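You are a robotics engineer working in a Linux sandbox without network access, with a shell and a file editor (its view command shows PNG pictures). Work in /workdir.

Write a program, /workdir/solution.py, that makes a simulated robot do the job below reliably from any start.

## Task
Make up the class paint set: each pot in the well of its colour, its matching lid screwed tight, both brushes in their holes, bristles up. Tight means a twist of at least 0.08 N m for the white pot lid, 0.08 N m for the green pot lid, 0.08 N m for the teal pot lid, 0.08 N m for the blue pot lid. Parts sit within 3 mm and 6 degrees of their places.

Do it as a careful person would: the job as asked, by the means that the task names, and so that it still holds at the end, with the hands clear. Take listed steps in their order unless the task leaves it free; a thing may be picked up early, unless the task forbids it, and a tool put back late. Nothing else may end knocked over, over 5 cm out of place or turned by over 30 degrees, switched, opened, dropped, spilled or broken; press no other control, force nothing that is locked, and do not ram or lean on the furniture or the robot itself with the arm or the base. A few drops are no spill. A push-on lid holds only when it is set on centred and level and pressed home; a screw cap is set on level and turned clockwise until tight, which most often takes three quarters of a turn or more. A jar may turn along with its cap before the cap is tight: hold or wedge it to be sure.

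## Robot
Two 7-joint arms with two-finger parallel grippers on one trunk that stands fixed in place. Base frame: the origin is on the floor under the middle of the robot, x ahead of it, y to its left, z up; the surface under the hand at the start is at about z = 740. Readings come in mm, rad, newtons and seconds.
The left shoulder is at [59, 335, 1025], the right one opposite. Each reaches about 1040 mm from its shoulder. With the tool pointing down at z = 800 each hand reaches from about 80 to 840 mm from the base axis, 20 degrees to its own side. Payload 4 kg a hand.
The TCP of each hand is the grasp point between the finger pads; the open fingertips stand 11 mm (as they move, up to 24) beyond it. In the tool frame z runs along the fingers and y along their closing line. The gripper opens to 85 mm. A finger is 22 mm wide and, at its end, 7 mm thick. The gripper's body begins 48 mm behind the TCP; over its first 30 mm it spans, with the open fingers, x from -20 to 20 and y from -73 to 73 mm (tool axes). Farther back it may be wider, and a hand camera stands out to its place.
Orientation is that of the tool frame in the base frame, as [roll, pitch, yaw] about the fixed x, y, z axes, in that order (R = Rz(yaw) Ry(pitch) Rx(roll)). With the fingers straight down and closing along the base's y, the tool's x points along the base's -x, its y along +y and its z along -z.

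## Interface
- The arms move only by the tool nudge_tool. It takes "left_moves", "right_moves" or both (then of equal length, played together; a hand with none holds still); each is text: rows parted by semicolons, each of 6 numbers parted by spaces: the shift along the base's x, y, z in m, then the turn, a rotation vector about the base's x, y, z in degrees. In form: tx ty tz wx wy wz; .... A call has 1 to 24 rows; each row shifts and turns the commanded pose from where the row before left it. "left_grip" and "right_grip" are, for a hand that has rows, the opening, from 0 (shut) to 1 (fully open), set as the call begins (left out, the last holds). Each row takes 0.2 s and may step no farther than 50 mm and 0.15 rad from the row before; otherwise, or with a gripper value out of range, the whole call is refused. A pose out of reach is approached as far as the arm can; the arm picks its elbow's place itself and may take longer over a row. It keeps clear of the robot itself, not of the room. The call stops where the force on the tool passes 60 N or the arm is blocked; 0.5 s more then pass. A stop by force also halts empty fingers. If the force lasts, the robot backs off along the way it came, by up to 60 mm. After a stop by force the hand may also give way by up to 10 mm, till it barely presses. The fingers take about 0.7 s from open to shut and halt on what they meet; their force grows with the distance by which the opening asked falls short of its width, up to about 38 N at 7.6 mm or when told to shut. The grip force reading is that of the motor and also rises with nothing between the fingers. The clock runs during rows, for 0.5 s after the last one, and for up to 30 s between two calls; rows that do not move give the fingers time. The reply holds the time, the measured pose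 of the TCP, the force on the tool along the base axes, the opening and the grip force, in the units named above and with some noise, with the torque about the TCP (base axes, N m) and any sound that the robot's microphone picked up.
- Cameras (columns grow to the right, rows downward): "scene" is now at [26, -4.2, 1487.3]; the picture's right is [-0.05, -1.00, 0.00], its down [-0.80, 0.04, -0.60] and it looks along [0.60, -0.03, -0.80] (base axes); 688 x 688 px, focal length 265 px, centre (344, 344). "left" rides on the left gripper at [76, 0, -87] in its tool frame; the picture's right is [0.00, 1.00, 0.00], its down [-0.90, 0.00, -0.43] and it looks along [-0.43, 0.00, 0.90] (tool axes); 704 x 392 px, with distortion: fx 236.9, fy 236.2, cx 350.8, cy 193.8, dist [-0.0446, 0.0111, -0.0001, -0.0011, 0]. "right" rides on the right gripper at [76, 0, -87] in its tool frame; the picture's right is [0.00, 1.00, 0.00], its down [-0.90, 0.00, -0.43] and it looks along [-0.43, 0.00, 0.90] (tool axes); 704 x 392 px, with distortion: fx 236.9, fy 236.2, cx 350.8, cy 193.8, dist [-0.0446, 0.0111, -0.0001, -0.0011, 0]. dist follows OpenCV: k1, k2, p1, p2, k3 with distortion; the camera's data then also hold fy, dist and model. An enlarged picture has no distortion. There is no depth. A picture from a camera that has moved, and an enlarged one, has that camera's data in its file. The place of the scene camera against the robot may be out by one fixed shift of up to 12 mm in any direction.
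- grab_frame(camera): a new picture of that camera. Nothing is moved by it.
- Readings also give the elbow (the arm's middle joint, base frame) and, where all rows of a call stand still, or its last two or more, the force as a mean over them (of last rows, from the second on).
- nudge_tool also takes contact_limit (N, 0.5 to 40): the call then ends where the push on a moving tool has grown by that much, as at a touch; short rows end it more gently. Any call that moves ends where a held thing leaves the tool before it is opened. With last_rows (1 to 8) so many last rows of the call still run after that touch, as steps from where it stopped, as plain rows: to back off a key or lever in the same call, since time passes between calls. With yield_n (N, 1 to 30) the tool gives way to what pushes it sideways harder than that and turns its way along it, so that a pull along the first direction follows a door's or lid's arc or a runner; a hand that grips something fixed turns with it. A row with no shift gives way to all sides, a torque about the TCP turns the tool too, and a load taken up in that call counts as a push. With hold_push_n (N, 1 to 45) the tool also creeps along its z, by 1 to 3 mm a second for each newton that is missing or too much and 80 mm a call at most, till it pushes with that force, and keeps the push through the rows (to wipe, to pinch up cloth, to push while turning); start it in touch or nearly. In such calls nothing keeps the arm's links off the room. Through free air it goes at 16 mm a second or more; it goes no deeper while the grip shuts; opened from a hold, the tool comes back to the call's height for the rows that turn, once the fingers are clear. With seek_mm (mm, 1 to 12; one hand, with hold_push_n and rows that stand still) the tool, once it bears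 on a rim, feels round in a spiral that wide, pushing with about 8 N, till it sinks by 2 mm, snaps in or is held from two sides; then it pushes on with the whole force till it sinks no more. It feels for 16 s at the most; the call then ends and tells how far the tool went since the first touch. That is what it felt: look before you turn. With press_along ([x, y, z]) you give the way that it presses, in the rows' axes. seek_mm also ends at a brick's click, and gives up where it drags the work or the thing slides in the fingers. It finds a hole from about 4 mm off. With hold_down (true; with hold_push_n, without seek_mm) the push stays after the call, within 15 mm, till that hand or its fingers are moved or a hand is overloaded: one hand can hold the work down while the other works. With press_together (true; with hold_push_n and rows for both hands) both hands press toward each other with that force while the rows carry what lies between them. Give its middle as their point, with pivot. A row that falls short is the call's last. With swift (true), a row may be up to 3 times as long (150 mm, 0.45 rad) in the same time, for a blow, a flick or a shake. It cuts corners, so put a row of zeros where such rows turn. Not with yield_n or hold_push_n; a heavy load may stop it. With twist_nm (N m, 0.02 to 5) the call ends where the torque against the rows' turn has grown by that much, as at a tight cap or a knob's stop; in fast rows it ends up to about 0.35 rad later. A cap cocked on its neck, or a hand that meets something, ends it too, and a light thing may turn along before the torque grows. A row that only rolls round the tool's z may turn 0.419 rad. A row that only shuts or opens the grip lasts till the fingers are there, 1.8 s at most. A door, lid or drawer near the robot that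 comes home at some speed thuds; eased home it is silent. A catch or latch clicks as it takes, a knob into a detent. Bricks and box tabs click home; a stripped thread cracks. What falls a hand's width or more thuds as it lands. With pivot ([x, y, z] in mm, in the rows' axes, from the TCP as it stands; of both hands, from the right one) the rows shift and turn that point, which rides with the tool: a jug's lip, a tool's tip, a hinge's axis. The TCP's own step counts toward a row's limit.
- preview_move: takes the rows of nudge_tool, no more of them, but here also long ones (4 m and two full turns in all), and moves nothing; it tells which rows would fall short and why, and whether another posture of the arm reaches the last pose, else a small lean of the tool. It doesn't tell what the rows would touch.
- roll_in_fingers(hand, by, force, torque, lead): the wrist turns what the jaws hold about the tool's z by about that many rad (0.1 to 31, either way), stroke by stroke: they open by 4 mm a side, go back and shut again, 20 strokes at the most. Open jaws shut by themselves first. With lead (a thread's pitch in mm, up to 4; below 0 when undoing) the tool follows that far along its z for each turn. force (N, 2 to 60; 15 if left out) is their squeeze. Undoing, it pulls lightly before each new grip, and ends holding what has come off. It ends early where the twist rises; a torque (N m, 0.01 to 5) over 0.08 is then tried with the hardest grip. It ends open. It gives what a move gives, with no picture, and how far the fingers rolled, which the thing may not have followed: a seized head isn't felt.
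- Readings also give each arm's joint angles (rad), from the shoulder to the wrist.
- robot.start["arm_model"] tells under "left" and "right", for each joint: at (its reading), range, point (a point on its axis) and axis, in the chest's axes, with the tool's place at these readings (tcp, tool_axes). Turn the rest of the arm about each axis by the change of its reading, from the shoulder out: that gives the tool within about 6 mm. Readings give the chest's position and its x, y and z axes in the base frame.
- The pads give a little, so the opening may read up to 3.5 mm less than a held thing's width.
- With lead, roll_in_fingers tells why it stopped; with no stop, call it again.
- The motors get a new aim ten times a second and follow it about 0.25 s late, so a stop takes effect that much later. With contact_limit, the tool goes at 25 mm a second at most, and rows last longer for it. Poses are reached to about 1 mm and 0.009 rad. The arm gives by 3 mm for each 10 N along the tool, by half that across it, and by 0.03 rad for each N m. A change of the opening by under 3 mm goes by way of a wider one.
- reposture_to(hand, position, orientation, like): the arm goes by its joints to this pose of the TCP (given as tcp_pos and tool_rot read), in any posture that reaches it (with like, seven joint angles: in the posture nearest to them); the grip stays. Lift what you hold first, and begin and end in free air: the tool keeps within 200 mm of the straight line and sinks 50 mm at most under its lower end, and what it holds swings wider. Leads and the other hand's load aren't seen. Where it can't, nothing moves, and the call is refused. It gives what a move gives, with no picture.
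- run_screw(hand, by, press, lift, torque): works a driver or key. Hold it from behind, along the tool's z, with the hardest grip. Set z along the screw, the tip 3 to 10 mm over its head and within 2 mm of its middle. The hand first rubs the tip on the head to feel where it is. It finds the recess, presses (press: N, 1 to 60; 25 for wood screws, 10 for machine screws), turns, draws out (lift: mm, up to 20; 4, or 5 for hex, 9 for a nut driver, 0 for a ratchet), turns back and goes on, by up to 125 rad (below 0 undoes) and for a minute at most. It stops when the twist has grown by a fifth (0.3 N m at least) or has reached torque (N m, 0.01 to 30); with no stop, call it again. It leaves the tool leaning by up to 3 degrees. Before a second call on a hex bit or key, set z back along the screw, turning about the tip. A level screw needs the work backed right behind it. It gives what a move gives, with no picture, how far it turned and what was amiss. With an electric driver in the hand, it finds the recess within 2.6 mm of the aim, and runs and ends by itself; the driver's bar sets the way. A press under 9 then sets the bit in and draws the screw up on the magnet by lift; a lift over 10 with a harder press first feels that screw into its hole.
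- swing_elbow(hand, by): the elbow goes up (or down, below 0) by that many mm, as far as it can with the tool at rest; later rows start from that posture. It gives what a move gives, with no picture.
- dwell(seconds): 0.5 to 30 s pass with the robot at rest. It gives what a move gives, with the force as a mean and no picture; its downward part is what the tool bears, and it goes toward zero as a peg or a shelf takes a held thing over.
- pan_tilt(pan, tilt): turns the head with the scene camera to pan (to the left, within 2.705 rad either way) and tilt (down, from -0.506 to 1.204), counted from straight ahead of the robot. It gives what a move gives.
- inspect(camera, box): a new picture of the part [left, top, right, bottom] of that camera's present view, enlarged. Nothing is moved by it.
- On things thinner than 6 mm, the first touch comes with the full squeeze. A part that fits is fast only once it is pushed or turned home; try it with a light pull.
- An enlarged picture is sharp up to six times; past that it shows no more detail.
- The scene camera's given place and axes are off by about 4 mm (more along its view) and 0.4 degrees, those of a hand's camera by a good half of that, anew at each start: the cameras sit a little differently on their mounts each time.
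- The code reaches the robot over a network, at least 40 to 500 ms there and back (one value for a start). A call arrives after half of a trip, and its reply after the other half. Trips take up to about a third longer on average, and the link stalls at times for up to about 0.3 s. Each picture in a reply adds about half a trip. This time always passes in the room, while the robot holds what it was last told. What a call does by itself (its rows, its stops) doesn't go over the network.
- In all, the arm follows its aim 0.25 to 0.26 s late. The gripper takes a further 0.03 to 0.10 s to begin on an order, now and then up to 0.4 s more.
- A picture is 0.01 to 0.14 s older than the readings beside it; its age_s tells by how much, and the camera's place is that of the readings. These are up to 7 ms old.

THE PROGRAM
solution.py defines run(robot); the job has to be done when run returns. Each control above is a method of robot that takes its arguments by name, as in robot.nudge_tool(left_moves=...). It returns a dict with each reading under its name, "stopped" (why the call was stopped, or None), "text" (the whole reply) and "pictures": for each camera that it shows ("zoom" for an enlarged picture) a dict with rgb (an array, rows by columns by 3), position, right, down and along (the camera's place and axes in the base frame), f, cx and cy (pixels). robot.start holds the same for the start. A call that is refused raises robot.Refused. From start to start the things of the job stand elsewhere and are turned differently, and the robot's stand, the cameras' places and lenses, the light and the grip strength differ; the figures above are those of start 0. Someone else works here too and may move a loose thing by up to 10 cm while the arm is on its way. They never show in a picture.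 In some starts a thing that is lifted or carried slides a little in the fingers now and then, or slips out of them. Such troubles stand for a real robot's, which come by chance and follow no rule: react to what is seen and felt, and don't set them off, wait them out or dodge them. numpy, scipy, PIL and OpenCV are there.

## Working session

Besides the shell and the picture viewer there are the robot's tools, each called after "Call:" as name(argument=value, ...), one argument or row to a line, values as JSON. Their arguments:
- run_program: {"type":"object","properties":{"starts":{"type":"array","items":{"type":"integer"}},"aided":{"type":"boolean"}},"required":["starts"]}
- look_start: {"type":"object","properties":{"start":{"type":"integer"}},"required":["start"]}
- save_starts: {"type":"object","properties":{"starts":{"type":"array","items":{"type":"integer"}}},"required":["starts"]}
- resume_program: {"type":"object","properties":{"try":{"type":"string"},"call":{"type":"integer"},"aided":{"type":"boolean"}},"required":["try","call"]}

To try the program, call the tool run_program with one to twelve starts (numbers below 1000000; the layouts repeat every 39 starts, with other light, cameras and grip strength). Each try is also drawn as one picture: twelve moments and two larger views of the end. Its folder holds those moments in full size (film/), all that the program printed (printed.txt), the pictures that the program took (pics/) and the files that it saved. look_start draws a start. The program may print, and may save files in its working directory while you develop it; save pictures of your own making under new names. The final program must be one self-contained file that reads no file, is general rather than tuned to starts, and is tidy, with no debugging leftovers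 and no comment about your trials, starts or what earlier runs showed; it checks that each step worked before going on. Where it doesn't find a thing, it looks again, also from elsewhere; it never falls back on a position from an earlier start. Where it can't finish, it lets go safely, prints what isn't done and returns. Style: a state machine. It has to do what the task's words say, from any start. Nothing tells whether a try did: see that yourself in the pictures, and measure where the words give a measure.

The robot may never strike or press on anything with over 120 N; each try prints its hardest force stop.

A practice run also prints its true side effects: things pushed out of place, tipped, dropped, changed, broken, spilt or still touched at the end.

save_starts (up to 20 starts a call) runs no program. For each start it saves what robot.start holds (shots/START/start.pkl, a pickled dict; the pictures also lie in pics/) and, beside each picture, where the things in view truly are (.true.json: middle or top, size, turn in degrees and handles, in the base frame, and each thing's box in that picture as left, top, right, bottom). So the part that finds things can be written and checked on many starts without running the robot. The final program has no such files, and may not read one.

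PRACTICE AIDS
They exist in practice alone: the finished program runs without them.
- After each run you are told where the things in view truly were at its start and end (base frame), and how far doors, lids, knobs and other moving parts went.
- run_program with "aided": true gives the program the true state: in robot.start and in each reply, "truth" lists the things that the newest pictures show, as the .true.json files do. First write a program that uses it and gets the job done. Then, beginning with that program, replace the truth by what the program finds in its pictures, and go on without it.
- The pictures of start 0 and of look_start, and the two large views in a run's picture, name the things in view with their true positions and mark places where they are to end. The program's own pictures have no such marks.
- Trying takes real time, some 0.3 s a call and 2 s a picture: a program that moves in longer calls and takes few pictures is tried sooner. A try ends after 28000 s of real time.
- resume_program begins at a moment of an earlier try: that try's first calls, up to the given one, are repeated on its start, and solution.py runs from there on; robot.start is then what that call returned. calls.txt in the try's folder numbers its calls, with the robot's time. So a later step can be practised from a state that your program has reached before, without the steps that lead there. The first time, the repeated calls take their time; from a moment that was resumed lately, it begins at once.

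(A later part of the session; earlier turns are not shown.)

```bash
cd /workdir && cat src/a_geometry.py src/b_shapes.py src/c_views.py
```

```text
"""Makes up the class paint set: pots into their wells, lids screwed on, brushes in their holes.

The head camera finds the things and the hand cameras measure them, both by fitting edge models.
A planner picks grips that clear the neighbours and turn fallen parts upright. A state machine
does one transfer at a time and looks at the table again after each. Lengths are in mm.
"""
import contextlib
import functools
import itertools
from collections import Counter, namedtuple

import cv2
import numpy as np
from scipy import ndimage
from scipy.spatial.transform import Rotation

# ---------------------------------------------------------------------------------- geometry

X, Y, UP = np.eye(3)
DOWN = np.diag([-1.0, 1.0, -1.0])


def norm(v):
    return np.linalg.norm(v, axis=-1)


def unit(v):
    return v / (norm(v)[..., None] + 1e-12)


def dot(a, b):
    return np.sum(a * b, axis=-1)


def level(v):
    return v * np.array([1.0, 1.0, 0.0])


def angle_between(a, b):
    return np.arccos(np.clip(dot(unit(a), unit(b)), -1, 1))


def turn(vector):
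    return Rotation.from_rotvec(vector).as_matrix()


def turn_between(start, end):
    """The rotation vector, in base axes, that takes one pose's axes to another's."""
    return Rotation.from_matrix(end[:3, :3] @ start[:3, :3].T).as_rotvec()


def swing(a, b):
    """The least rotation that takes direction a to direction b."""
    return turn(unit(np.cross(a, b)) * angle_between(a, b)[..., None])


def axes(x, z):
    """The rotation with this z axis whose x axis is nearest to x."""
    z = unit(z)
    x = unit(x - z * dot(x, z)[..., None])
    return np.stack([x, np.cross(z, x), np.broadcast_to(z, x.shape)], axis=-1)


def frame(position=(0, 0, 0), rotation=np.eye(3)):
    pose = np.eye(4)
    pose[:3, :3], pose[:3, 3] = rotation, position
    return pose


def inverse(pose):
    return np.linalg.inv(pose)


def shifted(pose, shift):
    return frame(shift) @ pose


def twisted(pose, twist):
    """The pose shifted by twist[:3] and turned about its origin by twist[3:]."""
    return frame(pose[:3, 3] + twist[:3], turn(twist[3:]) @ pose[:3, :3])


def spun(pose, centre, angle):
    """The pose turned about the vertical through a point."""
    return frame(centre, turn(angle * UP)) @ shifted(pose, -centre)


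def twist_between(start, end):
    return np.r_[end[:3, 3] - start[:3, 3], turn_between(start, end)]


def backed_off(pose, distance):
    return pose @ frame(-distance * UP)


def outward(pose, points):
    return points @ pose[:3, :3].T + pose[:3, 3]


def inward(pose, points):
    return (points - pose[:3, 3]) @ pose[:3, :3]


def grid(*ranges):
    return np.stack(np.meshgrid(*ranges, indexing='ij'), -1).reshape(-1, len(ranges)).astype(float)


def compass(count):
    """Evenly spread level directions."""
    angles = np.arange(count) * 2 * np.pi / count
    return np.stack([np.cos(angles), np.sin(angles), 0 * angles], -1)


class Solid:
    """A box, or a cylinder about its own z axis."""

    def __init__(self, pose, half, is_round=False):
        self.pose, self.half, self.is_round = pose, np.array(half, float), is_round

    @classmethod
    def box(cls, low, high):
        low, high = np.minimum(low, high), np.maximum(low, high)
        return cls(frame((low + high) / 2), (high - low) / 2)

    @classmethod
    def rod(cls, radius, low, high):
        return cls(frame(UP * (low + high) / 2), (radius, radius, (high - low) / 2), True)

    def at(self, pose):
        return Solid(pose @ self.pose, self.half, self.is_round)

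    def distance(self, points):
        """Signed distance from the surface."""
        local = inward(self.pose, points)
        over = np.abs(local) - self.half
        if self.is_round:
            over = np.stack([norm(local[..., :2]) - self.half[0], over[..., 2]], -1)
        return norm(np.maximum(over, 0)) + np.minimum(over.max(-1), 0)

    def hides(self, eye, points, grow=0.0):
        """Whether the solid lies between the eye and each point."""
        start, half = inward(self.pose, points), self.half + grow
        way = inward(self.pose, eye) - start + 1e-9
        a, b = (-half - start) / way, (half - start) / way
        enter, leave = np.minimum(a, b), np.maximum(a, b)
        if self.is_round:
            speed = dot(way[..., :2], way[..., :2])
            middle = -dot(start[..., :2], way[..., :2]) / speed
            square = middle ** 2 - (dot(start[..., :2], start[..., :2]) - half[0] ** 2) / speed
            chord = np.sign(square) * np.sqrt(np.abs(square))
            enter[..., :2], leave[..., :2] = (middle - chord)[..., None], (middle + chord)[..., None]
        return np.maximum(enter.max(-1), 0) < np.minimum(leave.min(-1), 1)

    def skin(self, step):
        """Points all over the surface, about a step apart."""
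        ticks = [np.linspace(-h, h, int(np.ceil(2 * h / step)) + 1) for h in self.half]
        points = grid(*ticks)
        points = points[(np.abs(points) > self.half - 1e-6).any(-1)]
        if self.is_round:
            points[:, :2] = unit(points[:, :2]) * np.abs(points[:, :2]).max(-1, keepdims=True)
        return outward(self.pose, points)


# ------------------------------------------------------------------------- the things' shapes

TABLE_Z = 740.0
COLOURS = ('white', 'green', 'teal', 'blue')
WELLS = grid([-99, -33, 33, 99], [-12], [14])
PATCHES = WELLS - 37 * Y
HOLES = grid([-66, 66], [44], [14])
WELL_DEPTH, HOLE_DEPTH = 16.0, 16.0
LID_OVERLAP, THREAD_TRAVEL, THREAD_LEAD = 5.0, 4.5, 3.0
SHOULDER, NECK_RADIUS = 15.0, 13.25
LABEL_LOW, LABEL_HIGH, LABEL_HALF = -7.4, 10.9, 15.3


def edge_samples(points, tangents, side_a, side_b, sharp):
    """Rows of point, tangent, the normals of the two faces that meet there, and sharpness.

    A sharp edge shows where either face is seen, a smooth one only where it is the outline.
    """
    columns = np.broadcast_arrays(points, tangents, side_a, side_b)
    return np.hstack([*columns, np.full((len(columns[0]), 1), float(sharp))])


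def line_edge(a, b, side_a, side_b, step=3.0, sharp=True):
    count = max(int(norm(b - a) / step), 1)
    along = (np.arange(count)[:, None] + 0.5) / count
    return edge_samples(a + (b - a) * along, unit(b - a), side_a, side_b, sharp)


def ring_edge(centre, radius, side_a=None, side_b=None, step=3.0):
    """A circle between two faces; one that is left out is the round wall."""
    out = compass(int(2 * np.pi * radius / step))
    return edge_samples(centre + out * radius, np.cross(UP, out), out if side_a is None else side_a,
                        out if side_b is None else side_b, True)


def wall_edges(*profile):
    """The outline of a round wall, given as pairs of height and radius."""
    out = compass(96)
    return np.vstack([line_edge(out[i] * r0 + UP * z0, out[i] * r1 + UP * z1, out[i - 2], out[i + 2],
                                sharp=False)
                      for (z0, r0), (z1, r1) in zip(profile, profile[1:]) for i in range(0, 96, 4)])


def rectangle_edges(centre, half_a, half_b, step):
    face = unit(np.cross(half_a, half_b))
    corners = [centre + a * half_a + b * half_b for a, b in ((1, 1), (-1, 1), (-1, -1), (1, -1))]
    return np.vstack([line_edge(corners[i - 1], corners[i], face, face, step) for i in range(4)])


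def rounded_box_edges(box, radius):
    rows, core = [], box.half - radius
    for k, sign_a, sign_b in itertools.product(range(3), (-1, 1), (-1, 1)):
        along, a, b = np.eye(3)[k], np.eye(3)[k - 1] * sign_a, np.eye(3)[k - 2] * sign_b
        normals = [a * np.cos(t) + b * np.sin(t) for t in np.linspace(0, np.pi / 2, 5)]
        for i in (1, 3):
            middle = box.pose[:3, 3] + (a + b) * core + normals[i] * radius
            rows.append(line_edge(middle - along * core, middle + along * core,
                                  normals[i - 1], normals[i + 1], sharp=False))
    return np.vstack(rows)


def wall_spots(count, radius, heights, across=(0,)):
    """Rows of point and normal on so many sides of a wall."""
    return np.array([np.r_[out * radius + np.cross(UP, out) * a + UP * z, out]
                     for out in compass(count) for z in heights for a in across])


def face_spots(height, radii):
    """Rows of point and normal on the top or the bottom."""
    return np.array([np.r_[out * radius + UP * height, UP * np.sign(height)]
                     for out in compass(8) for radius in radii])


class Shape:
    """Solids for hiding and touching, edges to fit, and spots that bear paint or print."""

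    def __init__(self, name, solids, edges, paint=(), ink=(), step=4.0):
        self.name, self.solids, self.edges = name, solids, np.vstack(edges)
        self.spots = np.vstack([np.zeros((0, 6)), *paint, *ink])
        self.is_ink = np.arange(len(self.spots)) >= sum(map(len, paint))
        self.skin = np.vstack([solid.skin(step) for solid in solids])
        self.radius = norm(self.skin).max()


def pot_shape():
    body = Solid.box((-18, -18, -26), (18, 18, SHOULDER))
    edges = [rounded_box_edges(body, 2.5), wall_edges((SHOULDER, NECK_RADIUS), (26, NECK_RADIUS)),
             ring_edge(26 * UP, NECK_RADIUS - 0.3, UP)]
    edges += [rectangle_edges(out * 18 + UP * (LABEL_LOW + LABEL_HIGH) / 2,
                              np.cross(UP, out) * LABEL_HALF, UP * (LABEL_HIGH - LABEL_LOW) / 2, 4.5)
              for out in compass(4)]
    paint = [wall_spots(4, 18, (-22, -18, -14), (-12, -6, 0, 6, 12)), face_spots(-26, (6, 13)),
             wall_spots(12, NECK_RADIUS, [21])]
    ink = [wall_spots(4, 18, (-3, 1, 5), (-10, -5, 0, 5, 10))]
    return Shape('pot', [body, Solid.rod(NECK_RADIUS, SHOULDER, 26)], edges, paint, ink)


def lid_shape():
    edges = [wall_edges((-6, 17), (6, 17)), ring_edge(6.4 * UP, 16.85, UP), ring_edge(-6.5 * UP, 17, -UP),
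             ring_edge(-6.5 * UP, 14.45, -UP, -UP)]
    paint = [wall_spots(16, 17, [0]), face_spots(6.5, (5, 10, 14)), face_spots(-6.5, (5, 10, 15.5))]
    return Shape('lid', [Solid.rod(17, -6.5, 6.5)], edges, paint)


def brush_shape():
    edges = [wall_edges((-75, 5.6), (21, 5.7), (29, 5.1), (53.5, 4), (58, 4.2), (65, 3.4), (75, 0.5)),
             ring_edge(-75 * UP, 5.5, -UP, step=1.0), ring_edge(29 * UP, 5.1, step=1.5), ring_edge(53.5 * UP, 4)]
    paint = [wall_spots(6, 5.7, range(-70, 26, 5))]
    return Shape('brush', [Solid.rod(5.7, -75, 29), Solid.rod(4, 29, 75)], edges, paint)


def slab_shape(name, half, marks=()):
    top = rectangle_edges(half[2] * UP, half[0] * X, half[1] * Y, 6.0)
    return Shape(name, [Solid(frame(), half)], [top, *marks], step=6.0)


POT, LID, BRUSH = pot_shape(), lid_shape(), brush_shape()
HOLDER = slab_shape('holder', (140, 65, 14),
                    [rectangle_edges(well, 18.5 * X, 18.5 * Y, 4.0) for well in WELLS]
                    + [ring_edge(hole, 6.5, UP, UP, 2.0) for hole in HOLES])
POT_BOARD = slab_shape('pot board', (100, 110, 6))
LID_BOARD = slab_shape('lid board', (100, 110, 9))


class Thing:
    def __init__(self, shape, pose, colour='wood'):
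        self.shape, self.pose, self.colour, self.evidence = shape, pose, colour, None

    def __str__(self):
        return f'{self.colour} {self.shape.name}'

    @property
    def centre(self):
        return self.pose[:3, 3]

    @property
    def axis(self):
        return self.pose[:3, 2]

    @property
    def solids(self):
        return [solid.at(self.pose) for solid in self.shape.solids]

    @property
    def skin(self):
        return outward(self.pose, self.shape.skin)

    def at(self, pose):
        return Thing(self.shape, pose, self.colour)


def solids_of(things):
    return [solid for thing in things for solid in thing.solids]


# ------------------------------------------------------------------ pictures and edge fitting

EDGE_HALF_STRENGTH = 0.03
CHANCE = 0.25
FREE = np.array([10, 10, 10, 0.5, 0.5, 0.5])
SLIDING = np.array([10, 10, 1e-3, 1e-5, 1e-5, 0.3])
RESTING = np.array([10, 10, 1e-3, 0.5, 0.5, 0.5])
HELD_FAST = np.array([0.3, 0.3, 0.3, 0.005, 0.015, 0.005])
HELD_LOOSELY = np.array([2, 0.5, 2, 0.02, 0.1, 0.02])


class Camera:
    """A camera with what has been learnt of it: its colour cast and its error on the mount."""

    def __init__(self, robot, name):
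        self.robot, self.name = robot, name
        self.error, self.table_colour = np.zeros(6), np.ones(3, np.float32)
        self.slack = np.repeat([8.0, 0.007] if name == 'scene' else [2.5, 0.004], 3)
        near_table = grid(range(350, 450, 10), range(-500, 500, 10), [TABLE_Z])
        self.wide = View.of(self, robot.start['pictures'][name])
        self.table_colour = np.median(self.wide.colours(near_table[self.wide.covers(near_table)]), axis=0)

    def zoom(self, mount, point, radius):
        """An enlarged view of the ball round a point, with the camera at this pose."""
        size, lens = np.array(self.wide.rgb.shape[1::-1]), self.wide.lens
        way = inward(mount, point)
        half = size / 2 * np.clip(2 * lens[0, 0] * radius / norm(way) / size[1], 1 / 6, 1)
        middle = np.clip((lens @ way)[:2] / way[2], half, size - half)
        box = [round(edge) for edge in (*(middle - half), *(middle + half))]
        return View.of(self, self.robot.inspect(camera=self.name, box=box)['pictures']['zoom'])


def camera_pose(picture):
    return frame(picture['position'], axes(np.array(picture['right']), np.array(picture['along'])))


def sample(image, pixels):
    pixels = np.asarray(pixels, np.float32)
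    if not pixels.size:
        return np.zeros(pixels.shape[:-1] + image.shape[2:], image.dtype)
    rows = pixels.reshape(len(pixels), -1, 2)
    return cv2.remap(image, rows, None, cv2.INTER_LINEAR).reshape(pixels.shape[:-1] + image.shape[2:])


def has_colour(rgb, colour):
    """Tells colours apart by their hue against the table's, which is (1, 1, 1)."""
    red, green, blue = np.moveaxis(np.log(rgb + 0.03), -1, 0)
    u, v = red - green, blue - green
    if colour == 'teal':
        return (u < -0.2) & (np.abs(v) < -0.5 * u)
    if colour == 'blue':
        return (v > 0.18) & (u > -0.9 * v)
    if colour == 'green':
        return (v < -0.2) & (u > 0.7 * v) & (u < np.where(v < -0.5, 0.06, -0.04))
    if colour == 'yellow':
        return (v < -0.75) & (u > 0.1) & (u < -0.45 * v)
    return (np.abs(u) < 0.16) & (v > -0.13) & (v < 0.18) & ((u > 0.035) | (green > 0.22)) & (green > -0.7)


def colour_mask(rgb, colour):
    return cv2.blur(has_colour(cv2.GaussianBlur(rgb, (0, 0), 1.1), colour).astype(np.float32), (3, 3))


def fine_print(rgb):
    """Where thin dark strokes are gathered, from 0 to 1."""
    light = functools.reduce(np.minimum, cv2.split(cv2.GaussianBlur(rgb, (0, 0), 0.7)))
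    closed = cv2.morphologyEx(light, cv2.MORPH_CLOSE, np.ones((5, 5)))
    return saturate(0.6 * cv2.GaussianBlur((closed - light) / (closed + 0.2), (0, 0), 2.5))


def gradient_tensor(rgb):
    """Products of the gradients (xx, xy, yy), summed over brightness and two hues."""
    red, green, blue = cv2.split(cv2.GaussianBlur(rgb, (0, 0), 0.8))
    light = (red + green + blue) / 3
    layers = [light] + [cv2.GaussianBlur(hue, (0, 0), 0.7) for hue in (2.5 * (red - green), 2 * (blue - green))]
    gx, gy = ([cv2.Sobel(layer, cv2.CV_32F, dx, 1 - dx, scale=1 / 8) for layer in layers] for dx in (1, 0))
    inside = cv2.erode((rgb[..., 1] > 0).astype(np.float32), np.ones((9, 9)))
    gain = inside / (0.3 + 0.7 * cv2.blur(light, (15, 15))) ** 2
    return cv2.merge([sum(map(np.multiply, a, b)) * gain for a, b in ((gx, gx), (gx, gy), (gy, gy))])


def in_strips(image_filter, image, height=240, margin=16):
    """Applies a local filter strip by strip, to spare memory."""
    return np.vstack([image_filter(image[max(top - margin, 0):top + height + margin])[min(top, margin):][:height]
                      for top in range(0, len(image), height)])


class View:
    """A picture, in units of the table's colour, with the place of its camera."""

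    def __init__(self, camera, rgb, lens, mount, gaze=np.eye(4), blinds=()):
        self.camera, self.rgb, self.lens = camera, rgb, lens
        self.mount, self.gaze, self.blinds = mount, gaze, list(blinds)
        self._paint = None, None

    @classmethod
    def of(cls, camera, picture):
        lens = np.array([[picture['f'], 0, picture['cx'] - 0.5],
                         [0, picture['f'], picture['cy'] - 0.5], [0, 0, 1]])
        rgb = (picture['rgb'].astype(np.float32) + 1) / camera.table_colour
        return cls(camera, rgb, lens, camera_pose(picture))

    @property
    def pose(self):
        return self.mount @ twisted(np.eye(4), self.camera.error) @ self.gaze

    @property
    def eye(self):
        return self.pose[:3, 3]

    def project(self, points):
        image = inward(self.pose, points) @ self.lens.T
        return image[..., :2] / np.maximum(image[..., 2:], 1.0)

    def cast(self, pixels, height):
        """Where the rays through these pixels meet a level plane."""
        pixels = np.concatenate([pixels, np.ones_like(pixels[..., :1])], -1)
        rays = pixels @ (self.pose[:3, :3] @ inverse(self.lens)).T
        return self.eye + rays * (height - self.eye[2]) / rays[..., 2:]

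    def colours(self, points):
        return sample(self.rgb, self.project(points))

    def covers(self, points):
        return self.colours(points)[..., 1] > 0

    def shows(self, points, solids):
        seen, eye = self.covers(points), self.eye
        for solid in solids:
            seen &= ~solid.hides(eye, points, -0.9)
        for solid in self.blinds:
            seen &= ~solid.hides(eye, points, 0.8)
        return seen

    def turned(self, rotation, focal, centre, size):
        """The picture that a camera at the same place with other axes would take."""
        lens = np.array([[focal, 0, centre[0]], [0, focal, centre[1]], [0, 0, 1]])
        change = self.pose[:3, :3].T @ rotation
        warp = self.lens @ change @ inverse(lens)
        shrink = self.lens[0, 0] / focal
        rgb = cv2.GaussianBlur(self.rgb, (0, 0), 0.4 * shrink) if shrink > 1.3 else self.rgb
        rgb = cv2.warpPerspective(rgb, warp, size, flags=cv2.INTER_LINEAR | cv2.WARP_INVERSE_MAP,
                                  borderMode=cv2.BORDER_REPLICATE)
        rgb *= cv2.warpPerspective(np.ones(self.rgb.shape[:2], np.uint8), warp, size,
                                   flags=cv2.INTER_NEAREST | cv2.WARP_INVERSE_MAP)[..., None]
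        return View(self.camera, rgb, lens, self.mount, self.gaze @ frame(rotation=change), self.blinds)

    def around(self, point, radius, per_mm=2.0):
        """A cut-out that looks straight at the point."""
        way, half = point - self.eye, int(radius * per_mm)
        return self.turned(axes(self.pose[:3, 0], way), per_mm * norm(way), (half, half),
                           (2 * half + 1, 2 * half + 1))

    def tensor(self):
        return in_strips(gradient_tensor, self.rgb)

    def ink(self):
        return in_strips(fine_print, self.rgb)

    def paint(self, colour):
        """Where the picture shows plain paint of this colour, from 0 to 1."""
        if self._paint[0] != colour:
            paint = in_strips(functools.partial(colour_mask, colour=colour), self.rgb)
            self._paint = colour, paint * (1 - self.ink) if colour == 'white' else paint
        return self._paint[1]


def edge_strength(tensor, nx, ny):
    """The contrast across an edge with this normal; none where the edge runs another way."""
    xx, xy, yy = np.moveaxis(tensor, -1, 0)
    across = xx * nx * nx + 2 * xy * nx * ny + yy * ny * ny
    return np.sqrt(np.maximum(across - 3 * (xx + yy - across), 0))


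def saturate(strength):
    return strength ** 2 / (strength ** 2 + EDGE_HALF_STRENGTH ** 2)


def facing_edges(shape, eye):
    """Which of a shape's edge samples face an eye (or each of several), given in its frame."""
    edges = shape.edges
    a = eye @ edges[:, 6:9].T - dot(edges[:, :3], edges[:, 6:9])
    b = eye @ edges[:, 9:12].T - dot(edges[:, :3], edges[:, 9:12])
    is_mark = dot(edges[:, 6:9], edges[:, 9:12]) > 0.999
    sharp = np.maximum(a, b) > is_mark * 0.25 * norm(eye)[..., None]
    return np.where(edges[:, 12] > 0, sharp, a * b < 0)


def match_edges(thing, view, solids, reach):
    """For each edge sample in sight: its place, its normal, the way to the edge seen, its worth."""
    eye = view.eye
    edges = thing.shape.edges[facing_edges(thing.shape, inward(thing.pose, eye))]
    points = outward(thing.pose, edges[:, :3])
    seen = view.shows(points, solids + thing.solids)
    points = points[seen]
    normals = np.cross(edges[seen, 3:6] @ thing.pose[:3, :3].T, unit(points - eye))
    length, normals = norm(normals), unit(normals)
    pixels = view.project(points)
    step = view.project(points + normals) - pixels
    tangent = unit(view.project(points + edges[seen, 3:6] @ thing.pose[:3, :3].T) - pixels)
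    offsets = np.linspace(-reach, reach, 2 * int(max(10, 3 * reach)) + 1)
    tensors = sample(view.tensor, pixels[:, None] + step[:, None] * offsets[:, None])
    strength = edge_strength(tensors, -tangent[:, 1:], tangent[:, :1])
    strength = ndimage.gaussian_filter1d(strength, 0.2 / (offsets[1] - offsets[0]), mode='nearest')
    is_peak = np.zeros(strength.shape, bool)
    is_peak[:, 1:-1] = (strength[:, 1:-1] >= strength[:, :-2]) & (strength[:, 1:-1] > strength[:, 2:])
    appeal = is_peak * np.sqrt(strength) * saturate(strength) * np.exp(-1.5 * (offsets / reach) ** 2)
    best = (np.arange(len(points)), appeal.argmax(-1))
    return points, normals, offsets[best[1]], saturate(strength[best]) * is_peak[best], length


def refine(things, views, solids=(), slack=FREE, reaches=(4, 2.5, 1.5, 1.2), cameras=(), home=None):
    """Moves the things, and these cameras on their mounts, till their edges lie on those seen.

    The slack tells how far a thing is likely to be from its home, or else from where it starts.
    """
    stiffness = np.concatenate([slack] * len(things) + [camera.slack for camera in cameras]) ** -2.0
    moved = np.concatenate([np.zeros(6) if home is None else twist_between(home, thing.pose) for thing in things]
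                           + [camera.error for camera in cameras])
    for reach in reaches:
        rows, gaps, worths = [], [], []
        for (i, thing), view in itertools.product(enumerate(things), views):
            others = list(solids) + solids_of(other for other in things if other is not thing)
            points, normals, gap, worth, length = match_edges(thing, view, others, reach)
            row = np.zeros((len(points), len(things) + len(cameras), 2, 3))
            row[:, i] = np.stack([normals, np.cross(points - thing.centre, normals)], 1)
            if view.camera in cameras:
                pull = np.stack([normals, np.cross(points - view.eye, normals)], 1)
                row[:, len(things) + cameras.index(view.camera)] = -pull @ view.mount[:3, :3]
            rows.append(row.reshape(len(points), len(moved)))
            gaps.append(gap)
            worths.append(worth * length)
        rows, gaps, worths = np.vstack(rows), np.concatenate(gaps), np.concatenate(worths)
        step = np.zeros(len(moved))
        for scale in reach * np.array([0.8, 0.4, 0.25]):
            weighted = rows.T * 4 * worths / (1 + ((gaps - rows @ step) / scale) ** 2) ** 2
            step = np.linalg.solve(weighted @ rows + np.diag(stiffness), weighted @ gaps - stiffness * moved)
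        moved += step
        for thing, twist in zip(things, step.reshape(-1, 6)):
            thing.pose = twisted(thing.pose, twist)
        for camera, error in zip(cameras, moved.reshape(-1, 6)[len(things):]):
            camera.error = error.copy()


def match_spots(thing, view, solids):
    """For each spot of paint or print in sight: how well it looks the part, how squarely it is seen."""
    points = outward(thing.pose, thing.shape.spots[:, :3])
    facing = dot(thing.shape.spots[:, 3:] @ thing.pose[:3, :3].T, unit(view.eye - points))
    pixels = view.project(points)
    return (np.where(thing.shape.is_ink, sample(view.ink, pixels), sample(view.paint(thing.colour), pixels)),
            np.maximum(facing, 0) * view.shows(points, solids + thing.solids))


Evidence = namedtuple('Evidence', 'gain edges surface')


def evidence(thing, views, solids=()):
    """How much speaks for the thing in all, and the shares of its edges and surface that show."""
    found, total = np.zeros(2), np.zeros(2)
    for view in views:
        _, _, gap, worth, length = match_edges(thing, view, list(solids), 1.5)
        found[0] += np.sum(length * worth * np.exp(-(gap / 1.1) ** 2))
        total[0] += np.sum(length)
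        if len(thing.shape.spots):
            worth, area = match_spots(thing, view, list(solids))
            found[1] += np.sum(area * worth)
            total[1] += np.sum(area)
    return Evidence(np.sum(found - CHANCE * total), *((found + 1.5) / (total + 3)))
```

```bash
cd /workdir && cat src/d_finding.py src/e_arm.py
```

```text
# ----------------------------------------------------------------------------- finding things

WORK_LOW, WORK_HIGH = np.array([280, -680]), np.array([1000, 680])
FLIP = frame(rotation=DOWN)


def mosaic(views):
    """Joins pictures from one place into one that looks straight down at the table."""
    eye, per_mm = views[0].eye, 1.5
    centre = (WORK_HIGH - eye[:2])[::-1] * per_mm
    size = tuple(int(length * per_mm) for length in (WORK_HIGH - WORK_LOW)[::-1])
    straight_down = axes(-Y, -UP), per_mm * (eye[2] - TABLE_Z), centre, size
    whole = views[0].turned(*straight_down)
    for view in views[1:]:
        np.copyto(whole.rgb, view.turned(*straight_down).rgb, where=whole.rgb == 0)
    return whole


def attitudes(tilts, step, spins=(0,)):
    """Rotations whose z axis leans by each of the tilts to all sides. All angles are degrees."""
    return np.array([Rotation.from_euler('ZYZ', (way, tilt, spin), degrees=True).as_matrix()
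                     for tilt in tilts for spin in spins for way in
                     np.linspace(0, 360, int(360 * np.sin(np.radians(tilt)) / step) + 1, endpoint=False)])


ATTITUDES = {POT: attitudes([*range(0, 136, 15), 180], 15, range(0, 90, 15)),
             LID: attitudes(range(0, 181, 10), 10),
             BRUSH: attitudes([0, 80, 90, 100], 3),
             HOLDER: attitudes([0], 1, range(0, 360, 3)),
             POT_BOARD: attitudes([0], 1, range(0, 180, 3)),
             LID_BOARD: attitudes([0], 1, range(0, 180, 3))}


def template_gains(thing, view, rotations, shifts, cell):
    """A rough measure of the evidence for the thing in each rotation and at each shift."""
    shape, eye = thing.shape, view.eye
    stride = max(round(cell * view.lens[0, 0] / inward(view.pose, thing.centre)[2]), 1)
    edges = (cv2.dilate(saturate(edge_strength(view.tensor, -ty, tx)), np.ones((stride | 1,) * 2))
             for tx, ty, _ in compass(16)[:8].astype(np.float32))
    surfaces = [view.paint(thing.colour), view.ink] if len(shape.spots) else []
    layers = np.stack([cv2.GaussianBlur(layer, (0, 0), 0.4 * stride)[::stride, ::stride] - (CHANCE + 0.1)
                       for layer in itertools.chain(edges, surfaces)])

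    def cells(pixels):
        return np.rint(pixels / stride).astype(int) @ (1, layers.shape[2])

    moves, move_of = np.unique(cells(view.project(thing.centre + shifts) - view.project(thing.centre)),
                               return_inverse=True)
    eyes = (eye - thing.centre) @ rotations
    features = np.vstack([shape.edges[:, :6], shape.spots])
    squareness = unit(eyes) @ shape.spots[:, 3:].T
    which, index = np.nonzero(np.hstack([facing_edges(shape, eyes), squareness > 0.1]))
    for solid in shape.solids:
        seen = ~solid.hides(eyes[which], features[index, :3], -0.9)
        which, index = which[seen], index[seen]
    offsets, ways = np.einsum('nij,nkj->kni', rotations[which], features[index].reshape(-1, 2, 3))
    pixels = view.project(thing.centre + offsets)
    tx, ty = (view.project(thing.centre + offsets + ways) - pixels).T
    cosine, is_edge = ways @ unit(eye - thing.centre), index < len(shape.edges)
    layer = np.where(is_edge, np.rint(np.arctan2(ty, tx) * 8 / np.pi).astype(int) % 8,
                     8 + np.r_[np.zeros(len(shape.edges), int), shape.is_ink][index])
    weights = np.where(is_edge, np.sqrt(np.abs(1 - cosine ** 2)), cosine).astype(np.float32)
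    places, ends = cells(pixels) + layer * layers[0].size, np.searchsorted(which, range(1, len(rotations)))
    return np.array([weight @ layers.take(place[:, None] + moves, mode='clip')
                     for weight, place in zip(np.split(weights, ends), np.split(places, ends))])[:, move_of]


def best_guesses(thing, views, rotations, shifts, cell, count):
    """The likeliest poses among those given, with axes that differ."""
    gains = sum(template_gains(thing, view, rotations, shifts, cell) for view in views)
    best, guesses = gains.max(1), []
    while len(guesses) < count and np.isfinite(best).any():
        k = best.argmax()
        guesses.append(thing.at(frame(thing.centre + shifts[gains[k].argmax()], rotations[k])))
        best[angle_between(rotations[:, :, 2], rotations[k, :, 2]) < 0.45] = -np.inf
    return guesses


def find_slab(shape, view, centres, rotations=None):
    """The best fit of the holder or a board with its middle at one of these places."""
    middle = np.r_[centres.mean(0)[:2], TABLE_Z + shape.solids[0].half[2]]
    rotations = ATTITUDES[shape] if rotations is None else rotations
    slab, = best_guesses(Thing(shape, frame(middle)), [view], rotations, level(centres - middle), 4, 1)
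    refine([slab], [view], slack=SLIDING, reaches=(6, 4, 2.5, 1.5))
    return slab


def looks_flipped(lid, views, solids=()):
    """Whether the face taken for a lid's top is its hollow, which is dark just inside the rim."""
    pairs, vote = compass(48)[:, None] * np.array([[15.6], [13.1]]), 0.0
    for view in views:
        facing = lid.axis @ unit(view.eye - lid.centre)
        points = outward(lid.pose, pairs + UP * 6.5 * np.sign(facing))
        points = points[view.shows(points, solids).all(1)]
        if abs(facing) > 0.2 and len(points) > len(pairs) / 3:
            rim, inside = np.log(view.colours(points).max(-1)).T
            vote += facing * (0.33 - np.percentile(rim - inside, 75))
    return vote < 0


def locate(thing, views, solids, shifts):
    """The best fit of a part, in any attitude, near the place where it is thought to be."""
    views = [view.around(thing.centre, thing.shape.radius + norm(shifts).max() + 5) for view in views]
    guesses = best_guesses(thing, views, ATTITUDES[thing.shape], shifts, 2, 6)
    slack = FREE if len(views) > 1 else RESTING
    for guess in guesses:
        if slack is RESTING:
            guess.pose = set_down(guess, views[0].eye, solids)
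        if guess.shape is LID and guess.axis @ thing.axis < 0:
            guess.pose = guess.pose @ FLIP
        refine([guess], views, solids, slack)
        if guess.shape is LID and looks_flipped(guess, views, solids):
            guess.pose = guess.pose @ FLIP
            refine([guess], views, solids, slack, (1.5, 1.2))
        guess.evidence = evidence(guess, views, solids)
    return max(guesses, key=merit)


def locate_held(part, views):
    """The best fit of a part between the pads, in the tool's frame. Most likely it has not slid."""
    views = [view.around(part.centre, part.shape.radius + 25, scale) for view, scale in zip(views, (3, 2))]
    home, pads, guesses = part.pose, 12 * UP, [part.at(part.pose)]
    shifts = grid(range(-14, 15, 2), [0], range(-14, 15, 2))
    for lean in np.radians(range(-30, 31, 5)):
        swung = part.at(frame(pads, turn(lean * Y)) @ shifted(home, -pads))
        guesses += best_guesses(swung, views, swung.pose[None, :3, :3], shifts, 2, 1)
    for guess in [part, *guesses]:
        refine([guess], views, (), HELD_FAST if guess is part else HELD_LOOSELY, (4, 2.5, 1.5, 1, 1), home=home)
        guess.evidence = evidence(guess, views)
    best = max(guesses, key=lambda guess: guess.evidence.gain - norm(twist_between(home, guess.pose) / HELD_LOOSELY))
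    best = best if best.evidence.gain > 1.1 * part.evidence.gain + 2 else part
    if best.shape is LID and looks_flipped(best, views[:1]):
        best.pose = best.pose @ FLIP
    return best


def merit(guess):
    """Of two fits about as good, the one that stands upright is the likelier."""
    return guess.evidence.gain * (1.1 if guess.axis[2] > 0.99 else 1.0)


def set_down(thing, eye, solids):
    """Slides a thing along its line of sight to where it rests on the table, or on or in a slab."""
    ray, skin = (eye - thing.centre) / (eye - thing.centre)[2], thing.skin
    lifts = TABLE_Z - skin[:, 2].min() + np.arange(0, 30, 2)
    if thing.shape is BRUSH and thing.axis[2] > 0.9:
        return shifted(thing.pose, ray * (lifts[0] + 6))
    trials = skin + lifts[:, None, None] * ray
    depths = np.max([0 * lifts] + [-solid.distance(trials).min(-1) for solid in solids
                                   if solid.half[0] > 50], axis=0)
    return shifted(thing.pose, ray * lifts[np.argmin(depths + 0.25 * lifts)])


def silhouettes(view, things, margin):
    mask = np.zeros(view.rgb.shape[:2], np.uint8)
    for thing in things:
        cv2.fillConvexPoly(mask, cv2.convexHull(view.project(thing.skin).astype(np.int32)), 1)
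    return cv2.dilate(mask, np.ones((2 * margin + 1,) * 2)) > 0


class Backdrop:
    """What stands behind the work, known by its long foot edges: a step with a leaning wall on it."""
    STEP, LEAN = 64.0, 0.25

    def __init__(self, view, slabs):
        x = np.arange(max(slab.centre[0] for slab in slabs) + 50, WORK_HIGH[0], 2 / 3)
        self.y = np.arange(WORK_LOW[1], WORK_HIGH[1], 2)
        edges = saturate(1.5 * edge_strength(view.tensor, 0, 1)) * ~silhouettes(view, slabs, 12)
        edges = sample(edges, view.project(grid(x, self.y, [TABLE_Z])).reshape(len(x), -1, 2))
        is_long = cv2.blur(cv2.dilate(edges, np.ones((7, 1))), (50, 1)) > 0.65
        front = np.where(is_long, x[:, None] - 1, WORK_HIGH[0]).min(0)
        front = np.minimum(front, np.percentile(front, 30) + 20)
        self.x = np.minimum(ndimage.grey_opening(front, 80), ndimage.minimum_filter1d(front, 43) + 2)

    def distance(self, points):
        height, depth = points[..., 2] - TABLE_Z, points[..., 0] - np.interp(points[..., 1], self.y, self.x)
        return np.minimum(np.maximum(-depth, height - self.STEP), self.LEAN * height - depth)

    def foreground(self, view):
        """The pixels of a view from above that show the table in front of it."""
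        foot = view.project(np.stack([self.x - 3, self.y, np.full(len(self.y), TABLE_Z)], -1))[::-1]
        rows, columns = np.indices(view.rgb.shape[:2], sparse=True)
        return rows > np.interp(columns, *foot.T)


def colour_spots(view, shape, colour, is_open):
    """The pixels round which a colour is gathered, leaving out areas too large for a part."""
    mask = (view.paint(colour) > 0.3) & is_open
    mask = cv2.morphologyEx(mask.astype(np.uint8), cv2.MORPH_OPEN, np.ones((5, 5)))
    _, blobs, stats, _ = cv2.connectedComponentsWithStats(mask)
    mask[stats[blobs, cv2.CC_STAT_AREA] > 12000] = 0
    size = min(shape.radius, 45)
    density, spots = cv2.GaussianBlur(mask.astype(np.float32), (0, 0), 0.7 * size), []
    while len(spots) < 6 and density.max() * size ** 2 > 45:
        spots.append(np.array(cv2.minMaxLoc(density)[3]))
        cv2.circle(density, spots[-1], int(2 * size), 0, -1)
    return spots


def sightings(view, shape, colour, is_open, solids):
    """Fits of a part at each place of its colour in a view from above."""
    reach = {POT: 22, LID: 14, BRUSH: 50}[shape]
    shifts = grid(range(-reach, reach + 1, 2), range(-reach, reach + 1, 2), [0])
    heights = (TABLE_Z + 12, TABLE_Z + 81) if shape is BRUSH else (TABLE_Z + 0.7 * shape.radius,)
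    return [locate(Thing(shape, frame(view.cast(spot, height)), colour), [view], solids, shifts)
            for spot in colour_spots(view, shape, colour, is_open) for height in heights]


# ----------------------------------------------------------------------------------- the arms

UPPER_ARM, FOREARM, HAND = 420.8, 314.4, 310.0
HAND_CAMERA = frame((76, 0, -87), axes(Y, np.array([-0.43, 0, 0.90])))
MAX_ROWS, ROW_TURN = 24, 0.14


class Mishap(Exception):
    """A step did not go as it should."""


def tool_solids(opening):
    """The hand in the tool's frame: first the fingers, then the body, the camera and the wrist."""
    face, tip = opening / 2, np.interp(opening, (0, 34, 50, 85), (24, 23.5, 22.5, 11))
    fingers = [Solid.box((-half, side * face, back), (half, side * (face + thick), front))
               for half, thick, back, front in ((11, 7.5, tip - 38, tip), (8, 15, tip - 38, tip - 7),
                                                (8, 24, tip - 38, tip - 24), (19.5, 34, -48, tip - 37))
               for side in (-1, 1)]
    return fingers + [Solid.box((-20, -70, -97), (20, 70, -48)), Solid.rod(38, -140, -85),
                      Solid.box((-55, -17, -122), (-33, 17, -84)), Solid.box((64, -15, -118), (98, 15, -82)),
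                      Solid.box((30, -46, -165), (78, 46, -135)), Solid.rod(46, -350, -135)]


def steps_along(start, path, length):
    """The shifts and turns, each short enough for a row, that lead through the poses of a path."""
    steps = []
    for a, b in zip([start, *path], path):
        twist = twist_between(a, b)
        count = int(max(norm(twist[:3]) / length, norm(twist[3:]) / ROW_TURN)) + 1
        steps += [twist / count] * count
    return steps


def rows_text(steps):
    return '; '.join(' '.join(f'{value:.5f}' for value in np.r_[step[:3] / 1000, np.degrees(step[3:])])
                     for step in steps)


class Arm:
    def __init__(self, robot, side):
        self.robot, self.side, self.camera = robot, side, Camera(robot, side)
        sign = 1 if side == 'left' else -1
        self.shoulder = np.array([60.0, 330 * sign, 1025])
        self.joint_signs = np.array([-sign, 1, sign, 1, sign, 1, sign])
        self.rest = self.facing_out(np.array([400, 500 * sign, 1000]))
        near, far = np.array([self.shoulder, self.rest[:3, 3]]) * (1, -1, 1)
        self.other_arm = Solid(frame((near + far) / 2, axes(far - near, UP)), (norm(far - near) / 2, 0, 400))
        self.is_parked = False
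        self.read(robot.start)
        self.aim = self.pose

    def read(self, reply):
        def reading(name):
            return np.array(reply[f'{self.side}_{name}'], float)

        self.pose = frame(reading('tcp_pos'), Rotation.from_euler('xyz', reading('tool_rot')).as_matrix())
        self.joints = reading('joint angles') * self.joint_signs
        self.opening, self.squeeze = float(reading('opening')), float(reading('gripper_force'))

    def wrist(self, poses):
        """The way from the shoulder to the wrist."""
        return poses[..., :3, 3] - HAND * poses[..., :3, 2] - self.shoulder

    def joints_for(self, poses):
        """The joint angles that reach each pose with the elbow up."""
        wrist = self.wrist(poses)
        span = np.clip(norm(wrist), 120, UPPER_ARM + FOREARM - 0.1)
        bearing = np.arctan2(wrist[..., 1], wrist[..., 0])
        elbow = np.arccos((span ** 2 - UPPER_ARM ** 2 - FOREARM ** 2) / (2 * UPPER_ARM * FOREARM))
        pitch = angle_between(wrist, UP) - np.arcsin(FOREARM * np.sin(elbow) / span)
        forearm = Rotation.from_euler('ZY', np.stack([bearing, pitch + elbow], -1))
        hand = (forearm.inv().as_matrix() @ poses[..., :3, :3] * (-1, -1, 1)).T
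        swivel = np.arctan(hand[2, 1] / (hand[2, 0] + 1e-9))
        bend = np.arctan2(hand[2, 0] * np.cos(swivel) + hand[2, 1] * np.sin(swivel), hand[2, 2])
        roll = np.arctan2(hand[0, 1] - hand[1, 0], hand[0, 0] + hand[1, 1]) - swivel
        roll = (roll + np.pi) % (2 * np.pi) - np.pi
        return np.stack([bearing, pitch, 0 * pitch, elbow, swivel, bend, roll], -1)

    def strain(self, poses):
        """A cost for each pose that grows toward the joints' limits and is infinite beyond."""
        elbow, _, bend, roll = np.abs(self.joints_for(poses)).T[3:]
        cost = (0.1 * roll + 0.4 * (roll / 2.7) ** 6 + 0.3 * np.exp(-(bend / 0.2) ** 2)
                + 0.02 / elbow ** 2 + 0.3 * (elbow / 2.42) ** 12)
        room = np.minimum(*map(self.other_arm.distance, (poses[..., :3, 3], self.shoulder + self.wrist(poses))))
        return np.where((elbow > 0.25) & (elbow < 2.42) & (bend < 1.92) & (roll < 2.7) & (room > 220), cost, np.inf)

    def facing_out(self, position, roll=0.0):
        """The pose with the fingers down and, but for the roll, the camera away from the shoulder."""
        return frame(position, axes(position - self.shoulder, -UP) @ turn(roll * UP))

    def within_reach(self, pose):
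        """The pose, leaning back toward the shoulder as far as the arm's length demands."""
        hinge = unit(np.cross(pose[:3, 2], pose[:3, 3] - self.shoulder))
        trials = [twisted(pose, np.r_[0, 0, 0, hinge * lean]) for lean in np.arange(0, 0.9, 0.02)]
        return next((trial for trial in trials if norm(self.wrist(trial)) < 722), trials[-1])

    def path_to(self, goal, height):
        """Up to this height, across with the joints turning evenly, and down to the goal."""
        start, end = self.aim[:3, 3], goal[:3, 3]
        rise, fall = UP * max(height - start[2], 0), UP * max(height - end[2], 0)
        path = [shifted(self.aim, rise / 2)]
        for position, joints in zip(np.linspace(start + rise, end + fall, 6),
                                    np.linspace(self.joints, self.joints_for(goal), 6)):
            turns = turn(joints[:, None] * np.array([UP, Y] * 4)[:7])
            path.append(frame(position, np.linalg.multi_dot(turns) * (-1, -1, 1)))
        return [self.within_reach(pose) for pose in [*path, shifted(goal, fall / 2)]] + [goal]

    def can_follow(self, path):
        steps = [twist_between(a, b) for a, b in zip([self.aim, *path], path)]
        reply = self.robot.preview_move(**{f'{self.side}_moves': rows_text(steps)})
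        return not any('fall short' in key for key in reply)

    def send(self, steps, opening=None, **options):
        """Plays rows. Gives the reason why they were stopped, if they were."""
        self.is_parked = False
        if opening is not None:
            options[f'{self.side}_grip'] = float(np.clip(opening / 85, 0, 1))
        for first in range(0, len(steps), MAX_ROWS):
            rows = steps[first:first + MAX_ROWS]
            reply = self.robot.nudge_tool(**{f'{self.side}_moves': rows_text(rows)}, **options)
            self.read(reply)
            stop = reply['stopped'] or next((key for key in reply if 'out of reach' in key), None)
            if stop or 'hold_push_n' in options:
                self.aim = self.pose
                return stop
            for row in rows:
                self.aim = twisted(self.aim, row)
            self.aim = twisted(self.aim, twist_between(self.aim, self.pose) / 2)
        return None

    def move(self, *path, opening=None, pace=40):
        stop = self.send(steps_along(self.aim, path, pace) + [np.zeros(6)], opening)
        if stop:
            raise Mishap(stop)

    def feel(self, pose, force, pace=5):
        """Moves slowly toward a pose, and tells whether something was met on the way."""
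        return bool(self.send(steps_along(self.aim, [pose], pace), contact_limit=force))

    def twist(self, steps, torque):
        """Turns what the fingers hold, and tells whether it came to resist with this torque."""
        stop = self.send(steps, twist_nm=torque)
        if stop and 'torque' not in stop:
            raise Mishap(stop)
        return bool(stop)

        self.send([np.zeros(6)] * 2, opening)

    def park(self):
        """Takes the arm out of the head camera's sight, and into its easiest posture."""
        if not self.is_parked:
            if self.pose[2, 3] < 990:
                self.send(steps_along(self.aim, self.path_to(self.rest, 1000)[:2], 40))
            if self.can_follow(self.path_to(self.rest, 1000)):
                self.move(*self.path_to(self.rest, 1000))
            self.read(self.robot.reposture_to(
                hand=self.side, position=self.rest[:3, 3].tolist(),
                orientation=Rotation.from_matrix(self.rest[:3, :3]).as_euler('xyz').tolist(),
                like=(self.joints_for(self.rest) * self.joint_signs).tolist()))
            self.aim, self.is_parked = self.pose, True

    def look(self, point, radius):
        view = self.camera.zoom(self.pose @ HAND_CAMERA, point, radius)
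        view.mount[:3, 3] = (self.pose @ HAND_CAMERA)[:3, 3]
        view.blinds = [solid.at(self.pose) for solid in tool_solids(self.opening)[:9]]
        return view
```

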